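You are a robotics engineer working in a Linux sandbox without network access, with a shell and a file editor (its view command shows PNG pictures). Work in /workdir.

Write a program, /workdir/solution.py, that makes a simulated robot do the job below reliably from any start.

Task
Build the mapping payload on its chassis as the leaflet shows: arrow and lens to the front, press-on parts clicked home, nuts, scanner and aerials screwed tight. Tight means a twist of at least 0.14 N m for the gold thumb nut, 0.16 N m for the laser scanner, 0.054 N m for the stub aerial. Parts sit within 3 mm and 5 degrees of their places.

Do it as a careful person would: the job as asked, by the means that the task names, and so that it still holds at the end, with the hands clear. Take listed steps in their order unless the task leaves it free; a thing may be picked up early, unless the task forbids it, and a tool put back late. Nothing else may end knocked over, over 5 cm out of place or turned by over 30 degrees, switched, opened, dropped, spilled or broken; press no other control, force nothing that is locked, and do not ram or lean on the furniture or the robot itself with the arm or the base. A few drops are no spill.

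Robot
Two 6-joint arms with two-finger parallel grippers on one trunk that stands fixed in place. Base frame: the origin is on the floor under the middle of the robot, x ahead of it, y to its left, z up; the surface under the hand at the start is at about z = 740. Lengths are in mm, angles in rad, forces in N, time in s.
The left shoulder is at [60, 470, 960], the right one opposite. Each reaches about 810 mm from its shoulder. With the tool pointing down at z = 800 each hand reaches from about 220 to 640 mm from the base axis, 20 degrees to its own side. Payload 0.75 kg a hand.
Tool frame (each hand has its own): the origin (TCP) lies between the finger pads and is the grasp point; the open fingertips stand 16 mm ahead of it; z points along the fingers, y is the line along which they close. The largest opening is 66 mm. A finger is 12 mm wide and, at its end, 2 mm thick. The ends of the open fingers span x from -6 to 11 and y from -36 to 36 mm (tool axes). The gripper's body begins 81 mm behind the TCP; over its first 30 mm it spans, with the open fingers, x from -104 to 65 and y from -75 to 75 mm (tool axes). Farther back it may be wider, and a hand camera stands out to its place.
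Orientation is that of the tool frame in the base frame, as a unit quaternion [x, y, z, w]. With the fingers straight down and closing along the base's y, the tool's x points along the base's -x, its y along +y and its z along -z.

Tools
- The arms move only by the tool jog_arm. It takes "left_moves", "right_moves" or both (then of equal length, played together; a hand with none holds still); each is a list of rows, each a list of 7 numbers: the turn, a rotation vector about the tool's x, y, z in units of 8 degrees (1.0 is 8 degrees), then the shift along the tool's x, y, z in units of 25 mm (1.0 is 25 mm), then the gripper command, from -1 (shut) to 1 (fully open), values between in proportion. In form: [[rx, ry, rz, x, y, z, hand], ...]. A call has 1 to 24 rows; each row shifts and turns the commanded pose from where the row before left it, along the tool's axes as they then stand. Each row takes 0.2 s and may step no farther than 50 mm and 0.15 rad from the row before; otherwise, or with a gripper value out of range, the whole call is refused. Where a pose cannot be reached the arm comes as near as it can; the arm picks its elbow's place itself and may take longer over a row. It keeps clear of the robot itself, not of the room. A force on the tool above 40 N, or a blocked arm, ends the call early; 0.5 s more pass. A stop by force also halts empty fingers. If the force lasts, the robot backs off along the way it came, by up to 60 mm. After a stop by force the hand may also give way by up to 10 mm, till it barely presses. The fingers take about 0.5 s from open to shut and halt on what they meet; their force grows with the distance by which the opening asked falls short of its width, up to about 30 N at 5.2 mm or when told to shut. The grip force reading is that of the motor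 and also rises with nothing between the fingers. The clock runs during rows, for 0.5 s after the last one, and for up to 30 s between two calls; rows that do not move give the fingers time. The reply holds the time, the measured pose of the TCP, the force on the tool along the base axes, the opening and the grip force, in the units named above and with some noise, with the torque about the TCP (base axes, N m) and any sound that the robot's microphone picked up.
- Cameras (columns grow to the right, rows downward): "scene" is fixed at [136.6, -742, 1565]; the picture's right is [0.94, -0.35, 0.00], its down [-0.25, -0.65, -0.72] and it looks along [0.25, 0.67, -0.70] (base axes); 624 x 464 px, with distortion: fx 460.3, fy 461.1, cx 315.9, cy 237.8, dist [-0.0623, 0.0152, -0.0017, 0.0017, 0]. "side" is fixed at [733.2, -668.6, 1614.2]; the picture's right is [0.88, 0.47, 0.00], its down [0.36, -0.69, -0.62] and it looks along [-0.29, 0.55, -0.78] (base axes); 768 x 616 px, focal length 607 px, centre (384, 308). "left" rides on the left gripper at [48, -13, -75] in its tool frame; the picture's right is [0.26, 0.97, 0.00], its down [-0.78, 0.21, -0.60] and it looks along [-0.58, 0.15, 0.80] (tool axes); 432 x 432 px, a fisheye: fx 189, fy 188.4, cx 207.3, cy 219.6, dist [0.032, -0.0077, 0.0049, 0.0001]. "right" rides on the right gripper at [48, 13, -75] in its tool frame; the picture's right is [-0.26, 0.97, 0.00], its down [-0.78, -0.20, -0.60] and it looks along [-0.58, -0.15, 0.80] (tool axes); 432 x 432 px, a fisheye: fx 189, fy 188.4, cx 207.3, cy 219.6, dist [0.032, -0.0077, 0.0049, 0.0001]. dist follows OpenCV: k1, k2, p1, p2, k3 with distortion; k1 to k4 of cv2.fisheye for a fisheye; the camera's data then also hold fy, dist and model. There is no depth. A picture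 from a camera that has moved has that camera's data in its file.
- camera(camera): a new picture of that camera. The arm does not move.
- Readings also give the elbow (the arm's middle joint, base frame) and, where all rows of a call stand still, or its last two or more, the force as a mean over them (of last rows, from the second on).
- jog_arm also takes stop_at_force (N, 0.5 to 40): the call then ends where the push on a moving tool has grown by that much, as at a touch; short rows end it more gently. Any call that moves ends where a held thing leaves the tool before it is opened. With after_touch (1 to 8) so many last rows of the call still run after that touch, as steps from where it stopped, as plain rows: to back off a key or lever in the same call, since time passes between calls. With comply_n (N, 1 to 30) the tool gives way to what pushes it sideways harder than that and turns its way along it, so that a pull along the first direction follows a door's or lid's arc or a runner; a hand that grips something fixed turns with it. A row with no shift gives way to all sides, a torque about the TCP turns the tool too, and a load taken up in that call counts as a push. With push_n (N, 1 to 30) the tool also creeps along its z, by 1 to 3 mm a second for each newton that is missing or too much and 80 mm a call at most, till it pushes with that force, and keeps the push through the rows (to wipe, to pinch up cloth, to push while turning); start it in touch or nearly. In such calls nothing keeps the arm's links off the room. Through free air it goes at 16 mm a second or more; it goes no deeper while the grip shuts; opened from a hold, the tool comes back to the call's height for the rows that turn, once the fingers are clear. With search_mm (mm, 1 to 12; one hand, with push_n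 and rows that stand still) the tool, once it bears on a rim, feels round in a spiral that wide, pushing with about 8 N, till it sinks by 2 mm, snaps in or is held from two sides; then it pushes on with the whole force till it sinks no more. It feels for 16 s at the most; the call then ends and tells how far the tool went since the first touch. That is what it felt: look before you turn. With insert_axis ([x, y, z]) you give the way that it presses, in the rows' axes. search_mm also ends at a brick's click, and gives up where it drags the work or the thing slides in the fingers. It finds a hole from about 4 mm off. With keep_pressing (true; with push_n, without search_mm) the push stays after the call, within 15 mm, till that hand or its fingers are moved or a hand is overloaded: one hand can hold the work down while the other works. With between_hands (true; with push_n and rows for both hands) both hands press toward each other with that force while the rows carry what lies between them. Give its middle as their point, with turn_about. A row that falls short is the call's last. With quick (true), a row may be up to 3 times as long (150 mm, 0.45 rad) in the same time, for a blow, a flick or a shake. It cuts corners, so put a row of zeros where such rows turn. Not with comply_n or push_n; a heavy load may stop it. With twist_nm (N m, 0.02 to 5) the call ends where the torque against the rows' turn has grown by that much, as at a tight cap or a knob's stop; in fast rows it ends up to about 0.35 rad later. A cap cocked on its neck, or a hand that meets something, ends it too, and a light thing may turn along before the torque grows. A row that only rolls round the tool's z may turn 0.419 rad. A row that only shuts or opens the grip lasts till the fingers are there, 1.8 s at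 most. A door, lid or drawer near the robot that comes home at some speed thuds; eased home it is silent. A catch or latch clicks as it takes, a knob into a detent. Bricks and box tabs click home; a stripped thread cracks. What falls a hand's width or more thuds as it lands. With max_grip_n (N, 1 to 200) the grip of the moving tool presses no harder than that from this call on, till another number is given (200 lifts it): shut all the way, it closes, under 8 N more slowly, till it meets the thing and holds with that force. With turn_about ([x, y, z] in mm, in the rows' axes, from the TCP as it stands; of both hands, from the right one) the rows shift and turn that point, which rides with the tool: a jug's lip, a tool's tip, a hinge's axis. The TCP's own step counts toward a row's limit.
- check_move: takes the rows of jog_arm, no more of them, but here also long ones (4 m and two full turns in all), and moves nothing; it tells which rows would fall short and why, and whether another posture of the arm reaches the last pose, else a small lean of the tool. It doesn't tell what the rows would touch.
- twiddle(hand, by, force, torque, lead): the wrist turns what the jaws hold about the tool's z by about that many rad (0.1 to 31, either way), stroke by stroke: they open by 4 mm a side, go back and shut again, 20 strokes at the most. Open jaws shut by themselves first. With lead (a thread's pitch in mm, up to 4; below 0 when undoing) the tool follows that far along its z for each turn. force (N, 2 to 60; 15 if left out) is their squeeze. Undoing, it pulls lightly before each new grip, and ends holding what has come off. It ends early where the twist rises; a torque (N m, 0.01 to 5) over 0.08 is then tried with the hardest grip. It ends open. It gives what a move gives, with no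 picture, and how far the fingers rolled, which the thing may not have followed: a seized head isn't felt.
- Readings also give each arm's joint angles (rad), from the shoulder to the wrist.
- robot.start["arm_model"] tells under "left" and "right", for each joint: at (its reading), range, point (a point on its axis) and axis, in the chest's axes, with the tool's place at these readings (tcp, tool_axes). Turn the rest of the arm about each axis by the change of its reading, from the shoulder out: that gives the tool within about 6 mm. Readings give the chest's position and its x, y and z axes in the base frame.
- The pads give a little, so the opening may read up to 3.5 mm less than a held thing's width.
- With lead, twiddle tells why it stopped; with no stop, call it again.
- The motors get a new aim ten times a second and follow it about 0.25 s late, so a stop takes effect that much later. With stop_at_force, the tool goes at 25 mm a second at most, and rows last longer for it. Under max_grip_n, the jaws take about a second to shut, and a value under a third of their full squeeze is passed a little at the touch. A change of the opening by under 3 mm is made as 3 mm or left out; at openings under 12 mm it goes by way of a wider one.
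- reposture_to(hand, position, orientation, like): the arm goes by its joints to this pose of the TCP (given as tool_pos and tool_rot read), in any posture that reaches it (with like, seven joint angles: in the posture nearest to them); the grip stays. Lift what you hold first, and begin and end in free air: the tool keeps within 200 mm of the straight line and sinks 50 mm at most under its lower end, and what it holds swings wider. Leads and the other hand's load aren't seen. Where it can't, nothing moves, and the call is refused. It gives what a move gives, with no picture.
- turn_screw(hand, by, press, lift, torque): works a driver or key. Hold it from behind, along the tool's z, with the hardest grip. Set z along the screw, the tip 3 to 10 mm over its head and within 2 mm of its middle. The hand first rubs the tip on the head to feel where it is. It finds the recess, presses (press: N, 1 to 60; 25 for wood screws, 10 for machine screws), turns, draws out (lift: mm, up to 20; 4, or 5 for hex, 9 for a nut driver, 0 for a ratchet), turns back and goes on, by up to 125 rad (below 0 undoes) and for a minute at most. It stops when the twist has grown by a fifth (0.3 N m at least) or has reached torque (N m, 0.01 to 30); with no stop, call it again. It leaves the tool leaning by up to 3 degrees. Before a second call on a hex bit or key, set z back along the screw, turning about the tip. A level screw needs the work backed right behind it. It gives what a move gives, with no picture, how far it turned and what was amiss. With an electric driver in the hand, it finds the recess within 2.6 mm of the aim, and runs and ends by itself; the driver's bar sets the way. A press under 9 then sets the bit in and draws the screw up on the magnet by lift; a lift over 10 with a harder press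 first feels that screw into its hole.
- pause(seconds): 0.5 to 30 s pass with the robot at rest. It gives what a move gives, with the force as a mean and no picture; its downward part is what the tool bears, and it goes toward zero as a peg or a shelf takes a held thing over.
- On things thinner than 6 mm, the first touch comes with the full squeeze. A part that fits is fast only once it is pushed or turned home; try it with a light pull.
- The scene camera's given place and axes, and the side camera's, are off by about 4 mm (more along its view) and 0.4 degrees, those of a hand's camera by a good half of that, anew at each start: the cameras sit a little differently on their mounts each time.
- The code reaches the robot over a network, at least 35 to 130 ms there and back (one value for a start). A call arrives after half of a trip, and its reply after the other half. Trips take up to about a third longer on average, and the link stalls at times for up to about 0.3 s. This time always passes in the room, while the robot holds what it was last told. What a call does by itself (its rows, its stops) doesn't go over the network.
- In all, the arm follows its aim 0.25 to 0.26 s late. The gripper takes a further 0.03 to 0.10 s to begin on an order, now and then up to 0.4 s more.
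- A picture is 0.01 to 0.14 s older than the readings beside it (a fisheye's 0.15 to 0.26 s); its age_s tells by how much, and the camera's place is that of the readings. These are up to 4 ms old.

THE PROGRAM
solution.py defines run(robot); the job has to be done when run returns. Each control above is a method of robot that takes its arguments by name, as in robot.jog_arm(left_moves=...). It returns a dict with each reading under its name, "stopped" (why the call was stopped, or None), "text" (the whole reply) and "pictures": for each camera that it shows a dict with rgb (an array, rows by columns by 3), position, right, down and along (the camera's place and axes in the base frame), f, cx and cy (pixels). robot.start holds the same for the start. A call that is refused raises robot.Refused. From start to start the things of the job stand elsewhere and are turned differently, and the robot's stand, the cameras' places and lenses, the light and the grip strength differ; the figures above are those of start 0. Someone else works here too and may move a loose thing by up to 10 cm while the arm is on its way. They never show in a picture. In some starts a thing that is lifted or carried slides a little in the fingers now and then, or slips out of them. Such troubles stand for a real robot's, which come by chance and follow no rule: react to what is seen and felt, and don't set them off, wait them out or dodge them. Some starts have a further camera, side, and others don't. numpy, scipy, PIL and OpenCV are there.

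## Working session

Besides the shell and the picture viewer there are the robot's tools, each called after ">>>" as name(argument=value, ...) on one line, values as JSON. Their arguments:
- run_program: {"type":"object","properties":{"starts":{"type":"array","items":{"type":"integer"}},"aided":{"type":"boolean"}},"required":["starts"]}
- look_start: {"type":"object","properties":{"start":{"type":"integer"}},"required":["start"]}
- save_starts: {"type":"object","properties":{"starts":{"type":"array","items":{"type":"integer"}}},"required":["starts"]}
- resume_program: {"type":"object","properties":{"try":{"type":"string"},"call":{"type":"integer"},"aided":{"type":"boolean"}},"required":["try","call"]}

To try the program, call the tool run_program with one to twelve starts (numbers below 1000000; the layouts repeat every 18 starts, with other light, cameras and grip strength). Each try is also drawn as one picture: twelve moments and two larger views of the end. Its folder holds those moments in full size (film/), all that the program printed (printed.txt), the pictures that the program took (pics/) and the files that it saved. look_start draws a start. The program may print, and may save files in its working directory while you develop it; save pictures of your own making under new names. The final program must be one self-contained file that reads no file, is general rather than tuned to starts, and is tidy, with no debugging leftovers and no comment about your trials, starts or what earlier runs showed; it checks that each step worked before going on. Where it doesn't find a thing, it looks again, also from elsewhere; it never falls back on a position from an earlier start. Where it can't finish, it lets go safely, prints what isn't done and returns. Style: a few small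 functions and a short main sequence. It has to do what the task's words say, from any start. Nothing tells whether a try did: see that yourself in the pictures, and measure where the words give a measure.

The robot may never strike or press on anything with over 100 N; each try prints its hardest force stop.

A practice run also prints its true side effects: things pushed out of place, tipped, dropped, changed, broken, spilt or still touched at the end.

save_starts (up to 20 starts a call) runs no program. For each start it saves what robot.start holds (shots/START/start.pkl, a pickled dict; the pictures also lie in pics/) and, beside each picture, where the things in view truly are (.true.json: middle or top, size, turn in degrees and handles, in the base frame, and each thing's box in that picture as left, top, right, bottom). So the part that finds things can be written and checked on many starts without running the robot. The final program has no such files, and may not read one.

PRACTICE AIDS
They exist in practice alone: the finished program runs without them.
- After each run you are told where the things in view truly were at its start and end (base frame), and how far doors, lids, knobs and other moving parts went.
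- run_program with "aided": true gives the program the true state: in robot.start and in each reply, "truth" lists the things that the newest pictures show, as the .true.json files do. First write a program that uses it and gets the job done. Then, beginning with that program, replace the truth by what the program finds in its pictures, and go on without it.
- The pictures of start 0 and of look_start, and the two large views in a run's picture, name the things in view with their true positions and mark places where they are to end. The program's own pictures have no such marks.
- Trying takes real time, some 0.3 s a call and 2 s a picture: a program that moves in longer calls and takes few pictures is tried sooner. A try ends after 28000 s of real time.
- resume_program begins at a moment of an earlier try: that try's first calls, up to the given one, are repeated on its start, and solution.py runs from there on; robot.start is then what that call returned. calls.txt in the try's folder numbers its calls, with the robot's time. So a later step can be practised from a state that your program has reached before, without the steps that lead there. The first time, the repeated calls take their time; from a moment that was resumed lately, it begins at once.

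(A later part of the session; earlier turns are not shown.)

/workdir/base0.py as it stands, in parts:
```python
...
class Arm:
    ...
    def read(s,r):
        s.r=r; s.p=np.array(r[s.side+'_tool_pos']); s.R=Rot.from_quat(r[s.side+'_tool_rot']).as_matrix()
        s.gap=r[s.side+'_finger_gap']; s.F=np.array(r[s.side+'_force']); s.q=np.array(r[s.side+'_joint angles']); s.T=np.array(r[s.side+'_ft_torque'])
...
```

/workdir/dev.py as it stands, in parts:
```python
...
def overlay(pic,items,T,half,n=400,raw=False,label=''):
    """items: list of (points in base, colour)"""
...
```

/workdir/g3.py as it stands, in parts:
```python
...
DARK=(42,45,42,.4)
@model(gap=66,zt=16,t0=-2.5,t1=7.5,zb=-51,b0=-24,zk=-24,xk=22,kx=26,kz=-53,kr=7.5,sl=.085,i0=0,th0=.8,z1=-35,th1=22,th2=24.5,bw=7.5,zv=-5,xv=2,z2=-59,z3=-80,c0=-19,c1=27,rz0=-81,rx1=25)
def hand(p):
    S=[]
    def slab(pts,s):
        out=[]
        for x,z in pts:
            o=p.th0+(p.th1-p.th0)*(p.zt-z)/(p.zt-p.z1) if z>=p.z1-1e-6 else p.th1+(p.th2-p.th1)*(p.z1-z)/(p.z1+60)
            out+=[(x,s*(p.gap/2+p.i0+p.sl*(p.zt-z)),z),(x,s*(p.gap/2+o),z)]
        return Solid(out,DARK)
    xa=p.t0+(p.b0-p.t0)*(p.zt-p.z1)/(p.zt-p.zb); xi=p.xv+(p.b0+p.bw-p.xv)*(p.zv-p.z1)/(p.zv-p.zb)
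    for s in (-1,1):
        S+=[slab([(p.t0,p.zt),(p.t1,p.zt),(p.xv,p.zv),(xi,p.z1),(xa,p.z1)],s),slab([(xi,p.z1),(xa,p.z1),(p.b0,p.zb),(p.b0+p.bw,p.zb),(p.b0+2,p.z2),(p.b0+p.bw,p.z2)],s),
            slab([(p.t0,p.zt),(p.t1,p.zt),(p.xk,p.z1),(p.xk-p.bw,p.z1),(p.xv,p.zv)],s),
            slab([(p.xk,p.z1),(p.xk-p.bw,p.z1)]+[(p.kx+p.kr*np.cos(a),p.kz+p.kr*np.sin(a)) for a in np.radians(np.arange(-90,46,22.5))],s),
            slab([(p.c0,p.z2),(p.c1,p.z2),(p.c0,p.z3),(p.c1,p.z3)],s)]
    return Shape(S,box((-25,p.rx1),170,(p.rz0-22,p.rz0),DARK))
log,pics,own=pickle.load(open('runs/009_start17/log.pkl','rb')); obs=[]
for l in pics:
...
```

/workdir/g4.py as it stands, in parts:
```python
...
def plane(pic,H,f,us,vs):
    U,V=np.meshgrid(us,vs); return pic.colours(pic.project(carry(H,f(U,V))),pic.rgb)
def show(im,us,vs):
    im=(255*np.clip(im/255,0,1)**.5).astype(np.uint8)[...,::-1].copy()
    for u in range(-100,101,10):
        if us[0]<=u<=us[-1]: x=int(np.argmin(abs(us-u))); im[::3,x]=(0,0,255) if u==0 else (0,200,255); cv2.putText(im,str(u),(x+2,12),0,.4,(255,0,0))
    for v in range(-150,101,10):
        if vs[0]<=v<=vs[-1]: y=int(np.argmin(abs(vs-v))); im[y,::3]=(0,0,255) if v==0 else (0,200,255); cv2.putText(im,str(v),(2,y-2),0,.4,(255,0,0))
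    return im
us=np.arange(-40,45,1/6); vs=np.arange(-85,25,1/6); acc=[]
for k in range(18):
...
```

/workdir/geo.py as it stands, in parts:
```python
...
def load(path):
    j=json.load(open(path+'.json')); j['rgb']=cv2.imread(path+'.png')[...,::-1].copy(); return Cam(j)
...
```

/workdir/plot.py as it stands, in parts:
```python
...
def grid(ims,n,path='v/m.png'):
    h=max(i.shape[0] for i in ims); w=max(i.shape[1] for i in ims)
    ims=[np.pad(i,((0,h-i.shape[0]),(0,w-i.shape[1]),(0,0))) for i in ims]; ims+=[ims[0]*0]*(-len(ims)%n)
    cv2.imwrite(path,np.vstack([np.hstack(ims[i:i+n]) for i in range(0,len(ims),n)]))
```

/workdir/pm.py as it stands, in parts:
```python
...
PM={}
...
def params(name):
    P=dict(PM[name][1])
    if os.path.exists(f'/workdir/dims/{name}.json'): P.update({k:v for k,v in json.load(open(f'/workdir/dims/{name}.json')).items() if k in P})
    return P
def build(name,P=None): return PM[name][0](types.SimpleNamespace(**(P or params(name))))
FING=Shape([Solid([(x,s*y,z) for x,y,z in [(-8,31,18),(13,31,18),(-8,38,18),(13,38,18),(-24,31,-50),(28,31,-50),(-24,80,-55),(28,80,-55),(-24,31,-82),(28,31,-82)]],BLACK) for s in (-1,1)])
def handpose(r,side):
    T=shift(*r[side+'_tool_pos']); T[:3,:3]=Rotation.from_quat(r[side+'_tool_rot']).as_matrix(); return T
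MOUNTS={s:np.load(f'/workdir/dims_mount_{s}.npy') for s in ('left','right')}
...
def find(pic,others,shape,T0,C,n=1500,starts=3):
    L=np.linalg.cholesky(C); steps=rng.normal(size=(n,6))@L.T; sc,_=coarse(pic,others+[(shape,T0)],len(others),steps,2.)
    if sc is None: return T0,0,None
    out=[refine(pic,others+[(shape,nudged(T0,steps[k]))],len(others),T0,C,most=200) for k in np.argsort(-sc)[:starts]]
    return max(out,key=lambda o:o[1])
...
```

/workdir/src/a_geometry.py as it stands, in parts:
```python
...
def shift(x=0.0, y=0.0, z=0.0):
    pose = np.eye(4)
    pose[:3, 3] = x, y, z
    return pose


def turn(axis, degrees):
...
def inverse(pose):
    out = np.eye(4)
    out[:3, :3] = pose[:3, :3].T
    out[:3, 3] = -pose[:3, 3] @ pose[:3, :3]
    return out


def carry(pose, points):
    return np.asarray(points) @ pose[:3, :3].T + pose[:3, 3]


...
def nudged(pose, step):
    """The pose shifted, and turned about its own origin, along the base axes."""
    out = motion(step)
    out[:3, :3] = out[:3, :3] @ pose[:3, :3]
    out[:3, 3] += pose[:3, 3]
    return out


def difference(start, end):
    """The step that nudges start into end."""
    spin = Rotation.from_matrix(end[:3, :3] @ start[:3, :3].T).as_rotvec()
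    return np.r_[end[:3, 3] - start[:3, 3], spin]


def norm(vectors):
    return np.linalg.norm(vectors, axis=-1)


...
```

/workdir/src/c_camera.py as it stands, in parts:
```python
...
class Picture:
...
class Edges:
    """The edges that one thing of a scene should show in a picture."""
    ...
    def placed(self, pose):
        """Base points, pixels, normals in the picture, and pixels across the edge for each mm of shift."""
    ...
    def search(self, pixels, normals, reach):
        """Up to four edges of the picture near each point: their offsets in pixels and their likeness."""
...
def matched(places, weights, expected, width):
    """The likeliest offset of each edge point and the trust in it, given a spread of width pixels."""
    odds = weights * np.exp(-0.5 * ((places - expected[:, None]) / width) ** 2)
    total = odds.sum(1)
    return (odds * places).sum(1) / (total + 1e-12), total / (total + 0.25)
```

View /workdir/v/m.png

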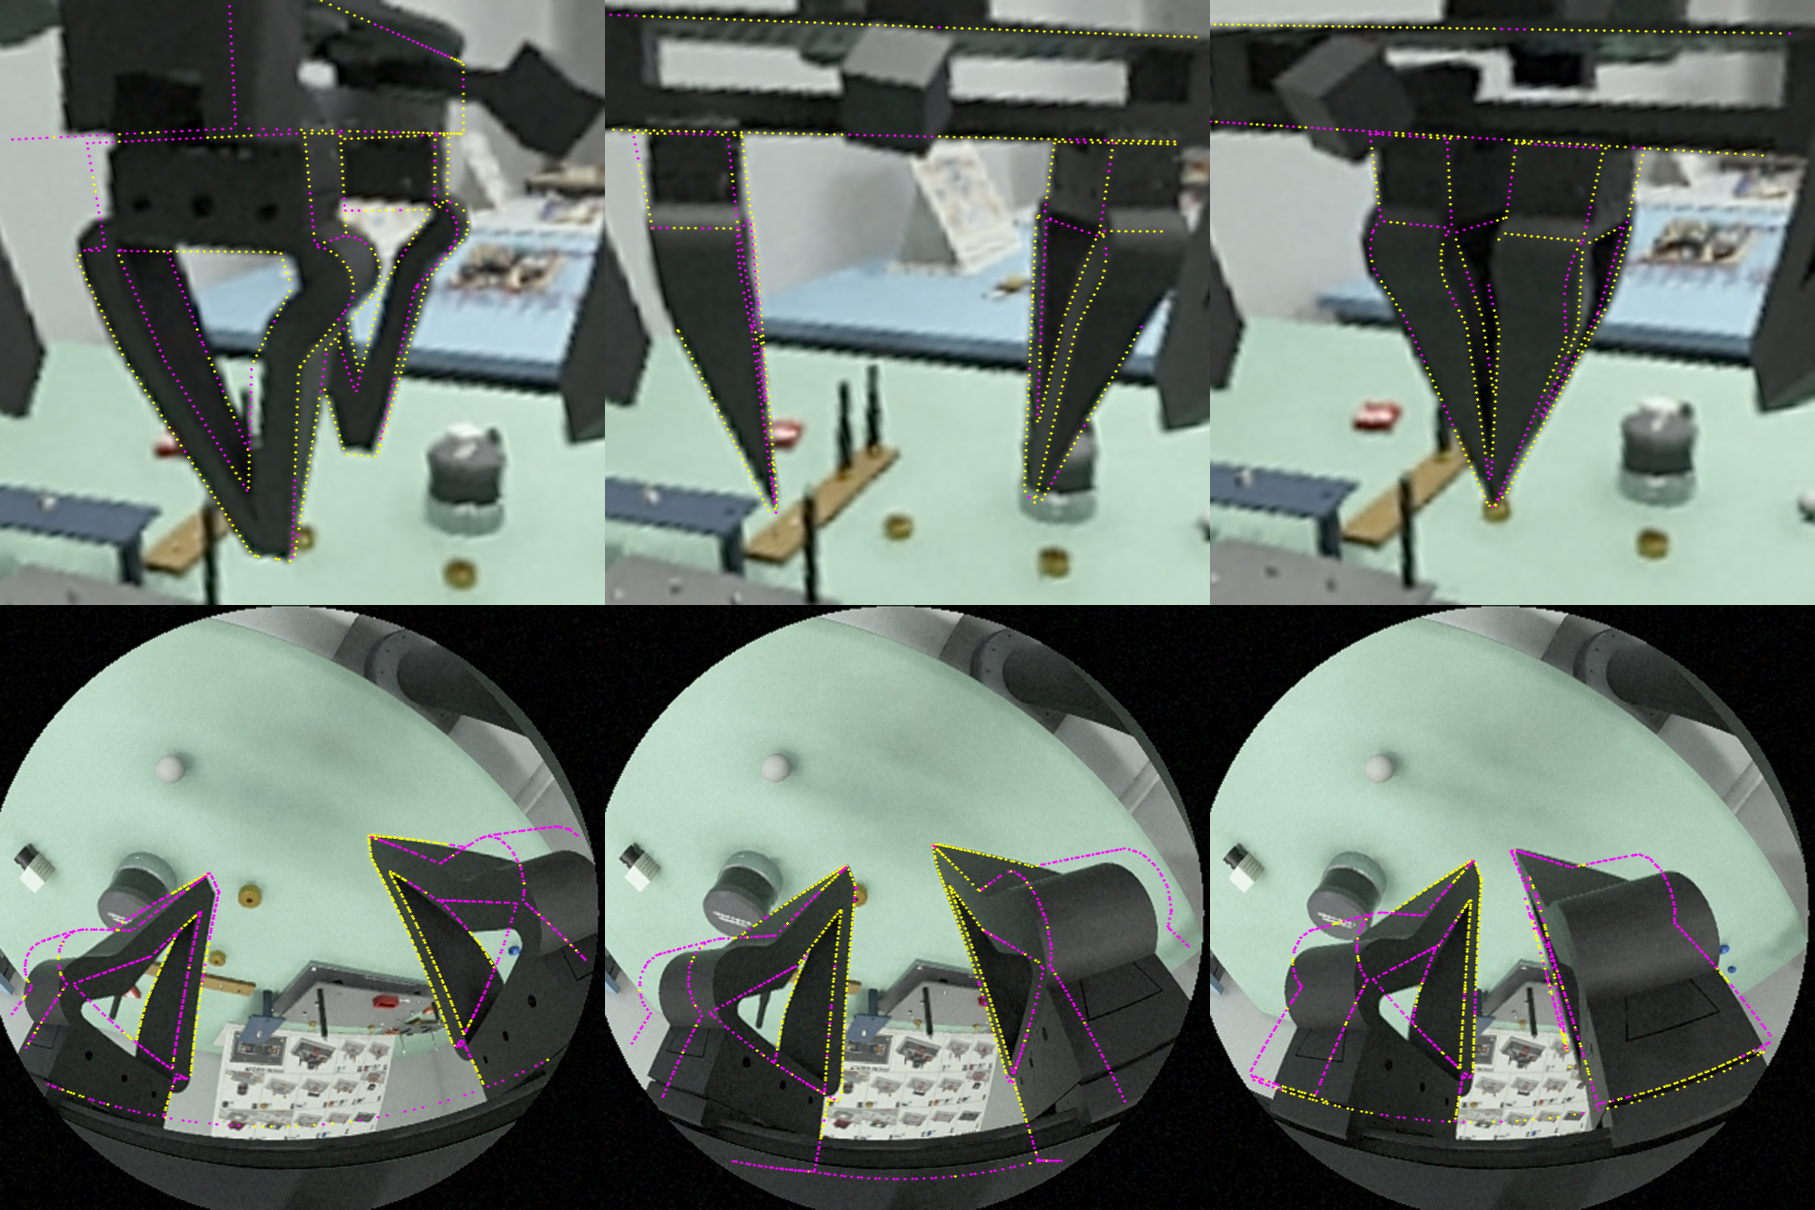

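```bash
cd /workdir; python3 - <<'EOF'
s=open('g3.py').read()
head=s[:s.index("log,pics,own=")]
head=head.replace("zb=-51,b0=-24,zk=-24,xk=22,kx=26,kz=-53,kr=7.5","zb=-57,b0=-24,zk=-24,xk=21.5,kx=26.5,kz=-55,kr=7").replace("z1=-35,","z1=-38,").replace("z2=-59","z2=-60.5").replace("c1=27","c1=27,th3=23,ki=3,sl2=.03")
head=head.replace("            out+=[(x,s*(p.gap/2+p.i0+p.sl*(p.zt-z)),z),(x,s*(p.gap/2+o),z)]","            if blk: o=p.th3\n            out+=[(x,s*(p.gap/2+p.i0+p.sl*(p.zt-(p.z2 if blk else z))),z),(x,s*(p.gap/2+o),z)]").replace("def slab(pts,s):","def slab(pts,s,blk=False):").replace("(p.c1,p.z3)],s)]","(p.c1,p.z3)],s,True)]")
head=head.replace("[(p.xk,p.z1),(p.xk-p.bw,p.z1)]+","[(p.xk,p.z1),(p.xk-p.bw,p.z1),(p.xk-p.bw+p.ki,p.z1-8)]+")
open('handm.py','w').write(head)
open('g5.py','w').write('''from handm import *
log,pics,own=pickle.load(open('runs/009_start17/log.pkl','rb')); G=[]
for s in ('left','right'): G.append([(Picture(l['pic']),round(l['r'][s+'_finger_gap'])) for l in own if l['side']==s]+[s])
for k in range(18):
    st=pickle.load(open(f'shots/{k}/start.pkl','rb'))
    for s in ('left','right'): G.append([(Picture(st['pictures'][s]),66),s])
for g in G:
    s=g.pop()
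    for pic,_ in g: pic.pose=MOUNTS[s].copy()
import types
P=params('hand'); keys=[k for k in P if k not in('gap','zk','th0','zt')]; P0=dict(PM['hand'][1]); C=np.diag([2,2,2,.005,.005,.005])**2; W=np.linalg.inv(C)
Ts=[]; sh=build('hand',{**P,'gap':66}); up=shift(500,0,900)@turn('y',180)
for g in G:
    for pic,_ in g: pic.pose=up@pic.pose
    Ts.append(find(g[0][0],[],sh,up,C,n=1500,starts=3)[0])
for it in range(int(sys.argv[1])):
    H=np.eye(len(keys))/9; b=np.array([P0[k]-P[k] for k in keys])/9; wd=max(1,float(sys.argv[2])*.8**it); cache={}; qs=[]
    for gi,grp in enumerate(G):
        Js,Ks,ms=[],[],[]; T=Ts[gi]
        for pic,g in grp:
            if g not in cache:
                sh=build('hand',{**P,'gap':g}); cache[g]=sh,np.stack([(build('hand',{**P,'gap':g,k:P[k]+.001}).points-sh.points)/.001 for k in keys],-1)
            sh,dV=cache[g]; e=Edges(pic,[(sh,T)],0,700); Q,px,n,gg=e.placed(T); ms.append(e.search(px,n,int(2+2*wd)))
            ea=sh.edges[e.edge]; d=dV[ea[:,0]]*(1-e.along[:,None,None])+dV[ea[:,1]]*e.along[:,None,None]
            Js.append(np.c_[gg,np.cross(Q-T[:3,3],gg)]); Ks.append(np.einsum('ij,ijk->ik',gg@T[:3,:3],d))
        J=np.vstack(Js); K=np.vstack(Ks); pl,w=[np.vstack(x) for x in zip(*ms)]; d=np.zeros(6)
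        for _ in range(4):
            s,t=matched(pl,w,J@d,wd); k=t/wd**2/10*(1 if len(grp)>1 else .3); A=np.linalg.inv((J.T*k)@J+W); d=A@((J.T*k)@s+W@difference(T,up))
        Ts[gi]=nudged(T,d); r=s-J@d; B=(K.T*k)@J; qs.append(t.mean())
        H+=(K.T*k)@K-B@A@B.T; b+=(K.T*k)@r
    d=np.linalg.solve(H,b)*1.3
    for k,v in zip(keys,d): P[k]=float(P[k]+np.clip(v,-1.5,1.5))
json.dump(P,open('dims/hand.json','w')); print(' '.join(f'{k}={P[k]:.2f}' for k in keys)); print(qs[:2],np.median(qs))
D=np.array([difference(np.eye(4),inverse(up)@T)*[1,1,1,1e3,1e3,1e3] for T in Ts]); print(D[:2],D[-2:],D[2::2].mean(0),D[3::2].mean(0),D.std(0))
ims=[]
for gi,j in ((1,0),(1,2),(1,3),(1,4),(4,0),(9,0)):
    pic,g=G[gi][j]; e=Edges(pic,[(cache[g][0],Ts[gi])],0,900); Q,px,nn,_=e.placed(Ts[gi]); s,t=matched(*e.search(px,nn,2),np.zeros(len(Q)),1)
    ims.append(raw(pic,[(Q[t>.4],(0,255,255)),(Q[t<=.4],(255,0,255))],k=1.4)[200:])
grid(ims,3)
''')
EOF
rm dims/hand.json; time python3 g5.py 14 6
```

```text
t0=-0.43 t1=9.21 zb=-55.28 b0=-26.96 xk=20.21 kx=21.86 kz=-50.31 kr=6.93 sl=0.10 i0=-0.34 z1=-38.18 th1=22.43 th2=25.06 bw=10.25 zv=1.16 xv=2.17 z2=-55.15 z3=-79.60 c0=-17.26 c1=22.14 th3=24.13 ki=4.25 sl2=0.03 rz0=-76.23 rx1=17.41
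[np.float64(0.5011179593821443), np.float64(0.5253743235632199)] 0.5694896166922441
[[-3.4   1.08  2.64 -4.27 -3.52 -1.9 ]
 [-0.14 -0.25  1.12  8.15  3.45  6.68]] [[-3.48  1.17  2.69 -0.09  0.24  1.2 ]
 [-0.31 -0.38  1.07  0.85  1.27 -0.28]] [ 0.4   0.43 -0.04 -0.01  0.39  0.86] [-0.66 -0.47  0.    0.52  0.35 -0.85] [2.   1.42 1.84 1.72 1.03 1.63]
real	0m13.584s
user	0m13.207s
sys	0m0.364s
```

View /workdir/v/m.png

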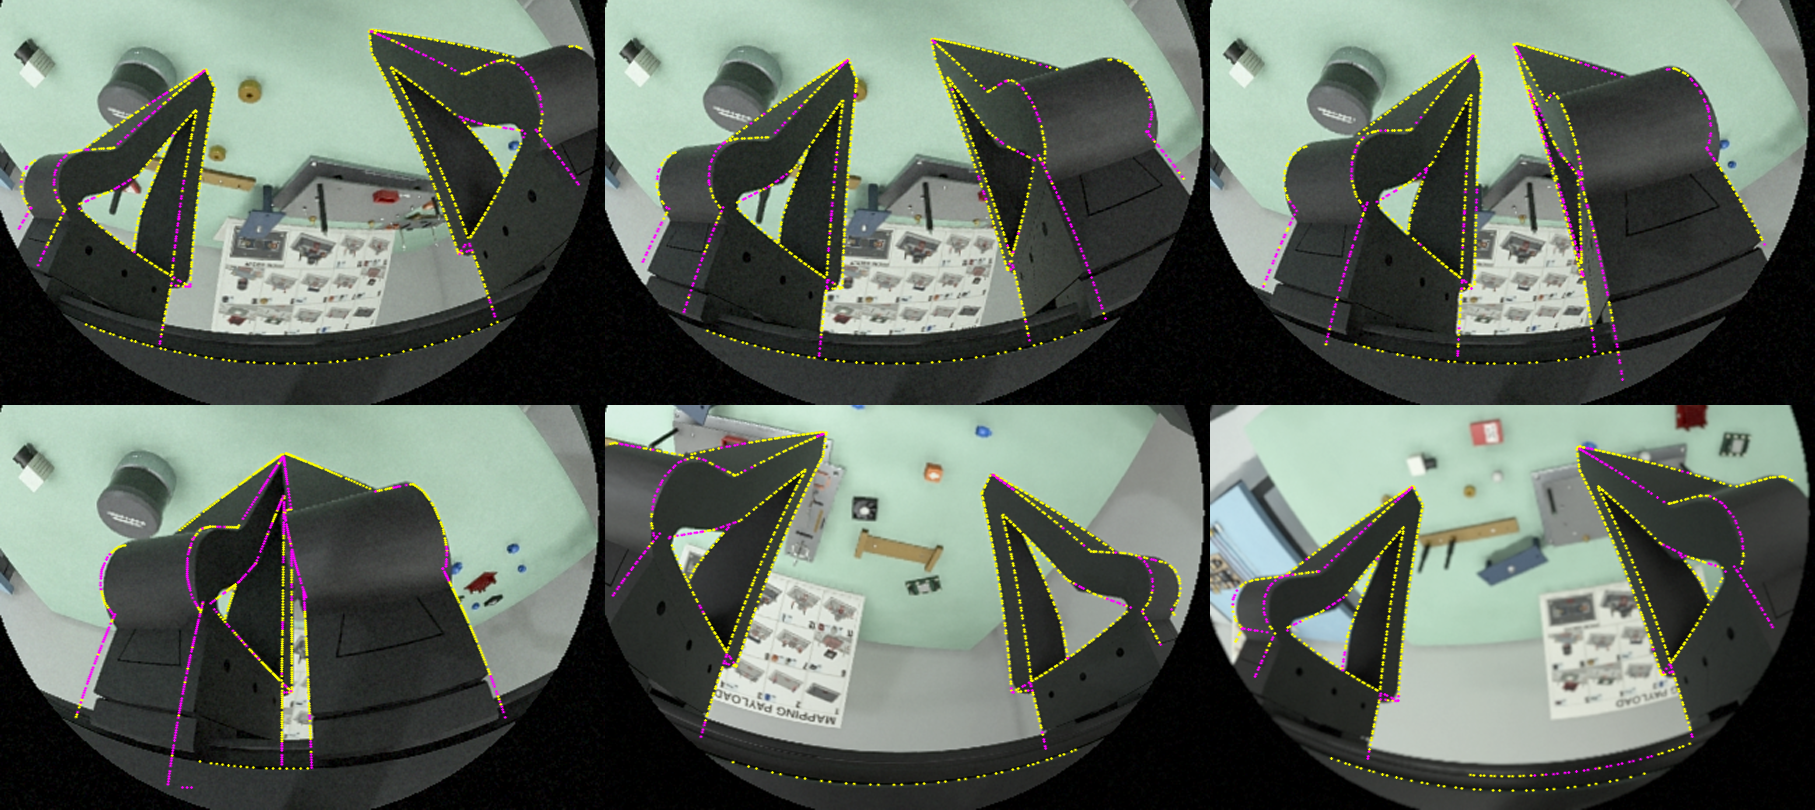

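```bash
cd /workdir
cat > g6.py <<'EOF'
from handm import *
log,pics,own=pickle.load(open('runs/009_start17/log.pkl','rb'))
P=params('hand'); ims=[]
B=[box((-27,27),(-76,76),(-108,-75),DARK),box((36,66),(0,27),(-96,-66),DARK),box((20,45),(-5,27),(-100,-82),DARK),box((-104,-20),(-32,32),(-150,-81),DARK),box((-35,35),(-35,35),(-230,-100),DARK)]
for i in (1,3,5,7,9,11):
    l=pics[i]; pic=Picture(l['pic']); sh=build('hand',{**P,'gap':66}); T,q,_=find(pic,[(FING,handpose(l['r'],'left'))],sh,handpose(l['r'],'right'),np.diag([6,6,6,.03,.03,.03])**2,n=1500,starts=3)
    pts=np.vstack([s.points[a]+(s.points[b]-s.points[a])*t for s in B for a,b in s.edges if norm(s.sides[0,0])>0 and np.count_nonzero(s.points[a]-s.points[b])==1 for t in np.linspace(0,1,25)])
    e=Edges(pic,[(sh,T)],0,300)
    ims.append(overlay(pic,[(carry(T,pts),(0,255,255)),(carry(T,e.points),(255,0,255))],carry(T,[0,0,-90]),150,600,label=f'{i} {q:.2f}'))
grid(ims,3)
EOF
python3 g6.py
```

```text
(no output)
```

View /workdir/v/m.png

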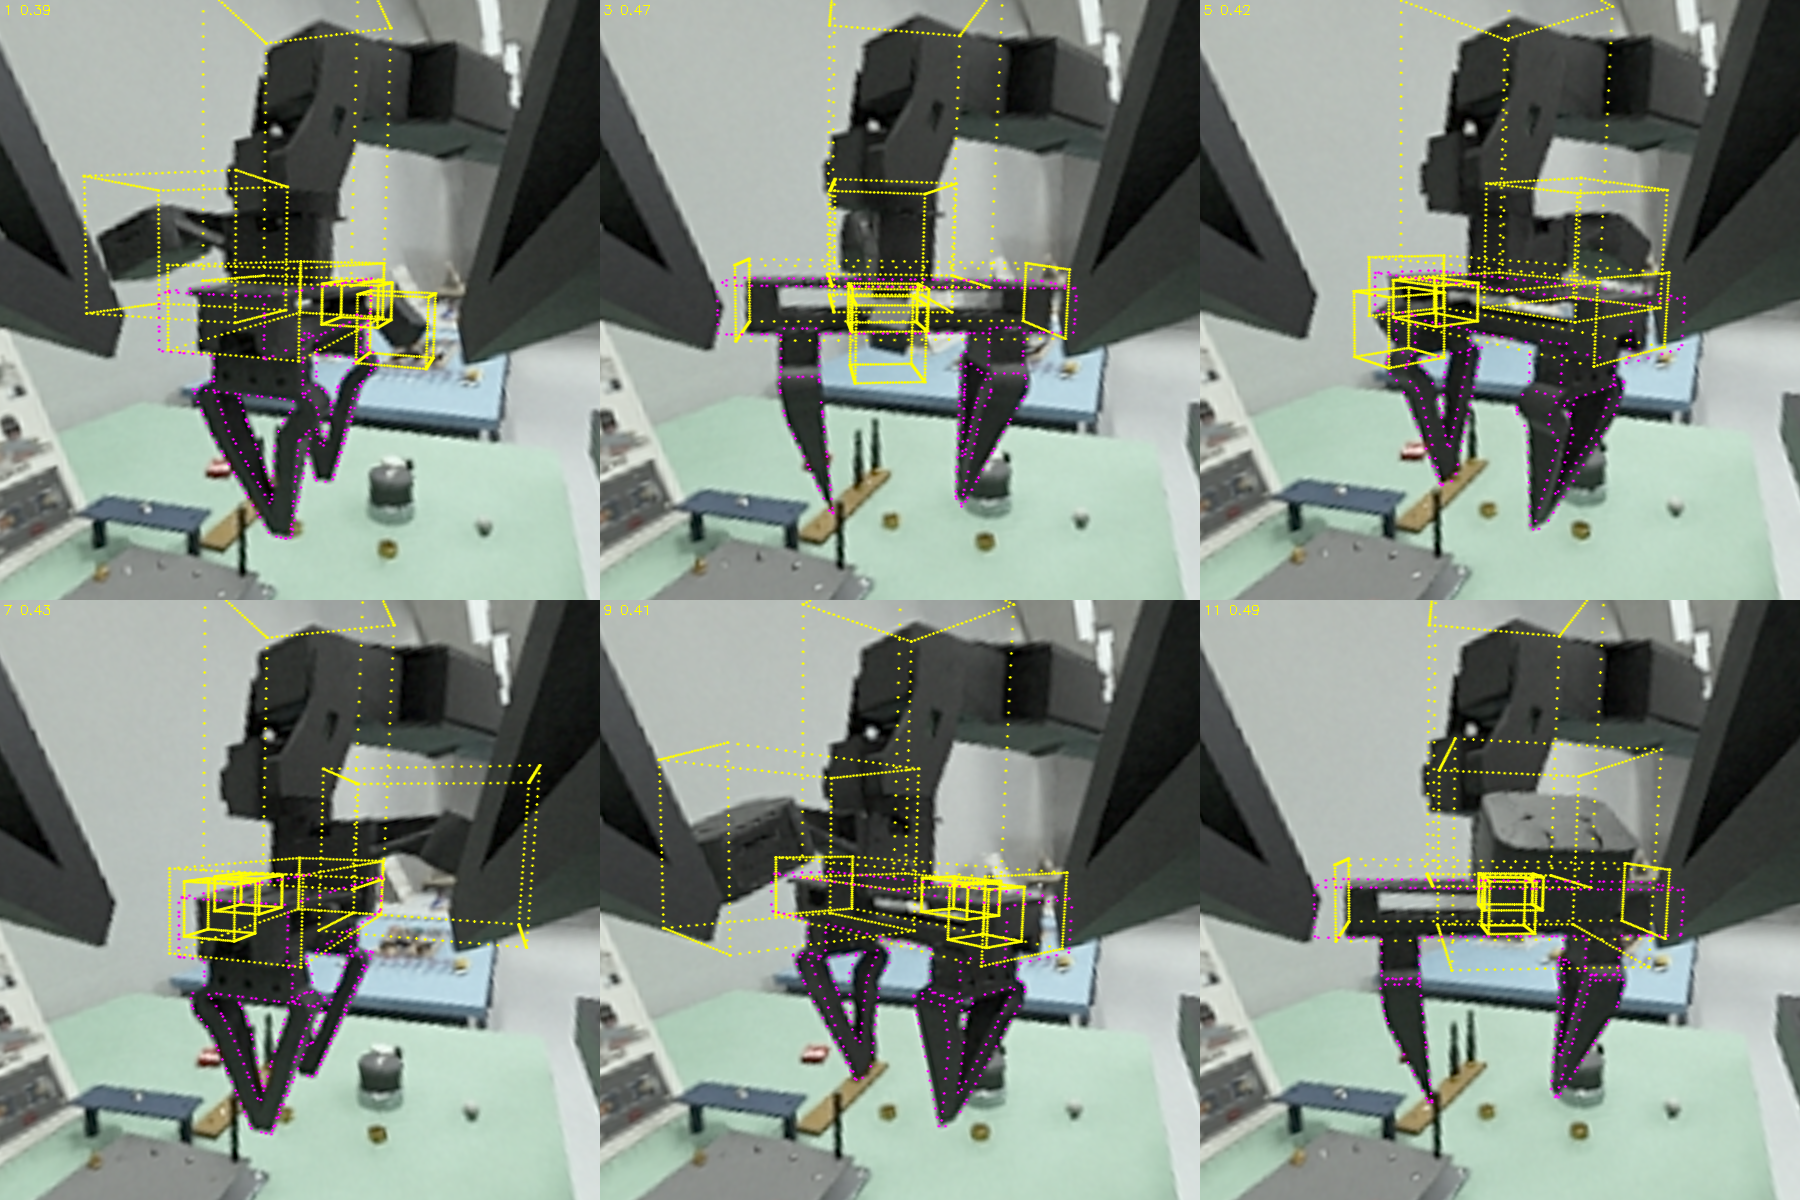

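```bash
cd /workdir; cat > g7.py <<'EOF'
from handm import *
exec(open('g4.py').read().split("us=np.arange(-40")[0].split("\n",1)[1].replace("range(-100,101,10)","range(-120,101,10)").replace("range(-150,101,10)","range(-250,101,10)"))
P=params('hand'); ims=[]; us=np.arange(-120,80,1/3); vs=np.arange(-230,25,1/3)
for i,y in ((1,0),(7,0),(0,13)):
    l=pics[i]; pic=Picture(l['pic']); sh=build('hand',{**P,'gap':66}); T,q,_=find(pic,[(FING,handpose(l['r'],'left'))],sh,handpose(l['r'],'right'),np.diag([6,6,6,.01,.01,.03])**2,n=1500,starts=3)
    print(carry(inverse(T),pic.pose[:3,3]),difference(T,handpose(l['r'],'right')))
    ims.append(show(plane(pic,T,lambda U,V:np.stack([U,0*U+y,V],-1),us,vs),us,vs))
grid(ims,3)
EOF
python3 g7.py
```

```text
[  93.88  258.8  -111.29] [ 2.91 -0.31  2.96 -0.   -0.   -0.03]
[ -90.4  -260.23 -119.46] [ 5.64 -1.27  1.19  0.    0.01 -0.03]
[ 71.42 191.38 -77.8 ] [ 0.25  3.1   3.84  0.01 -0.   -0.02]
```

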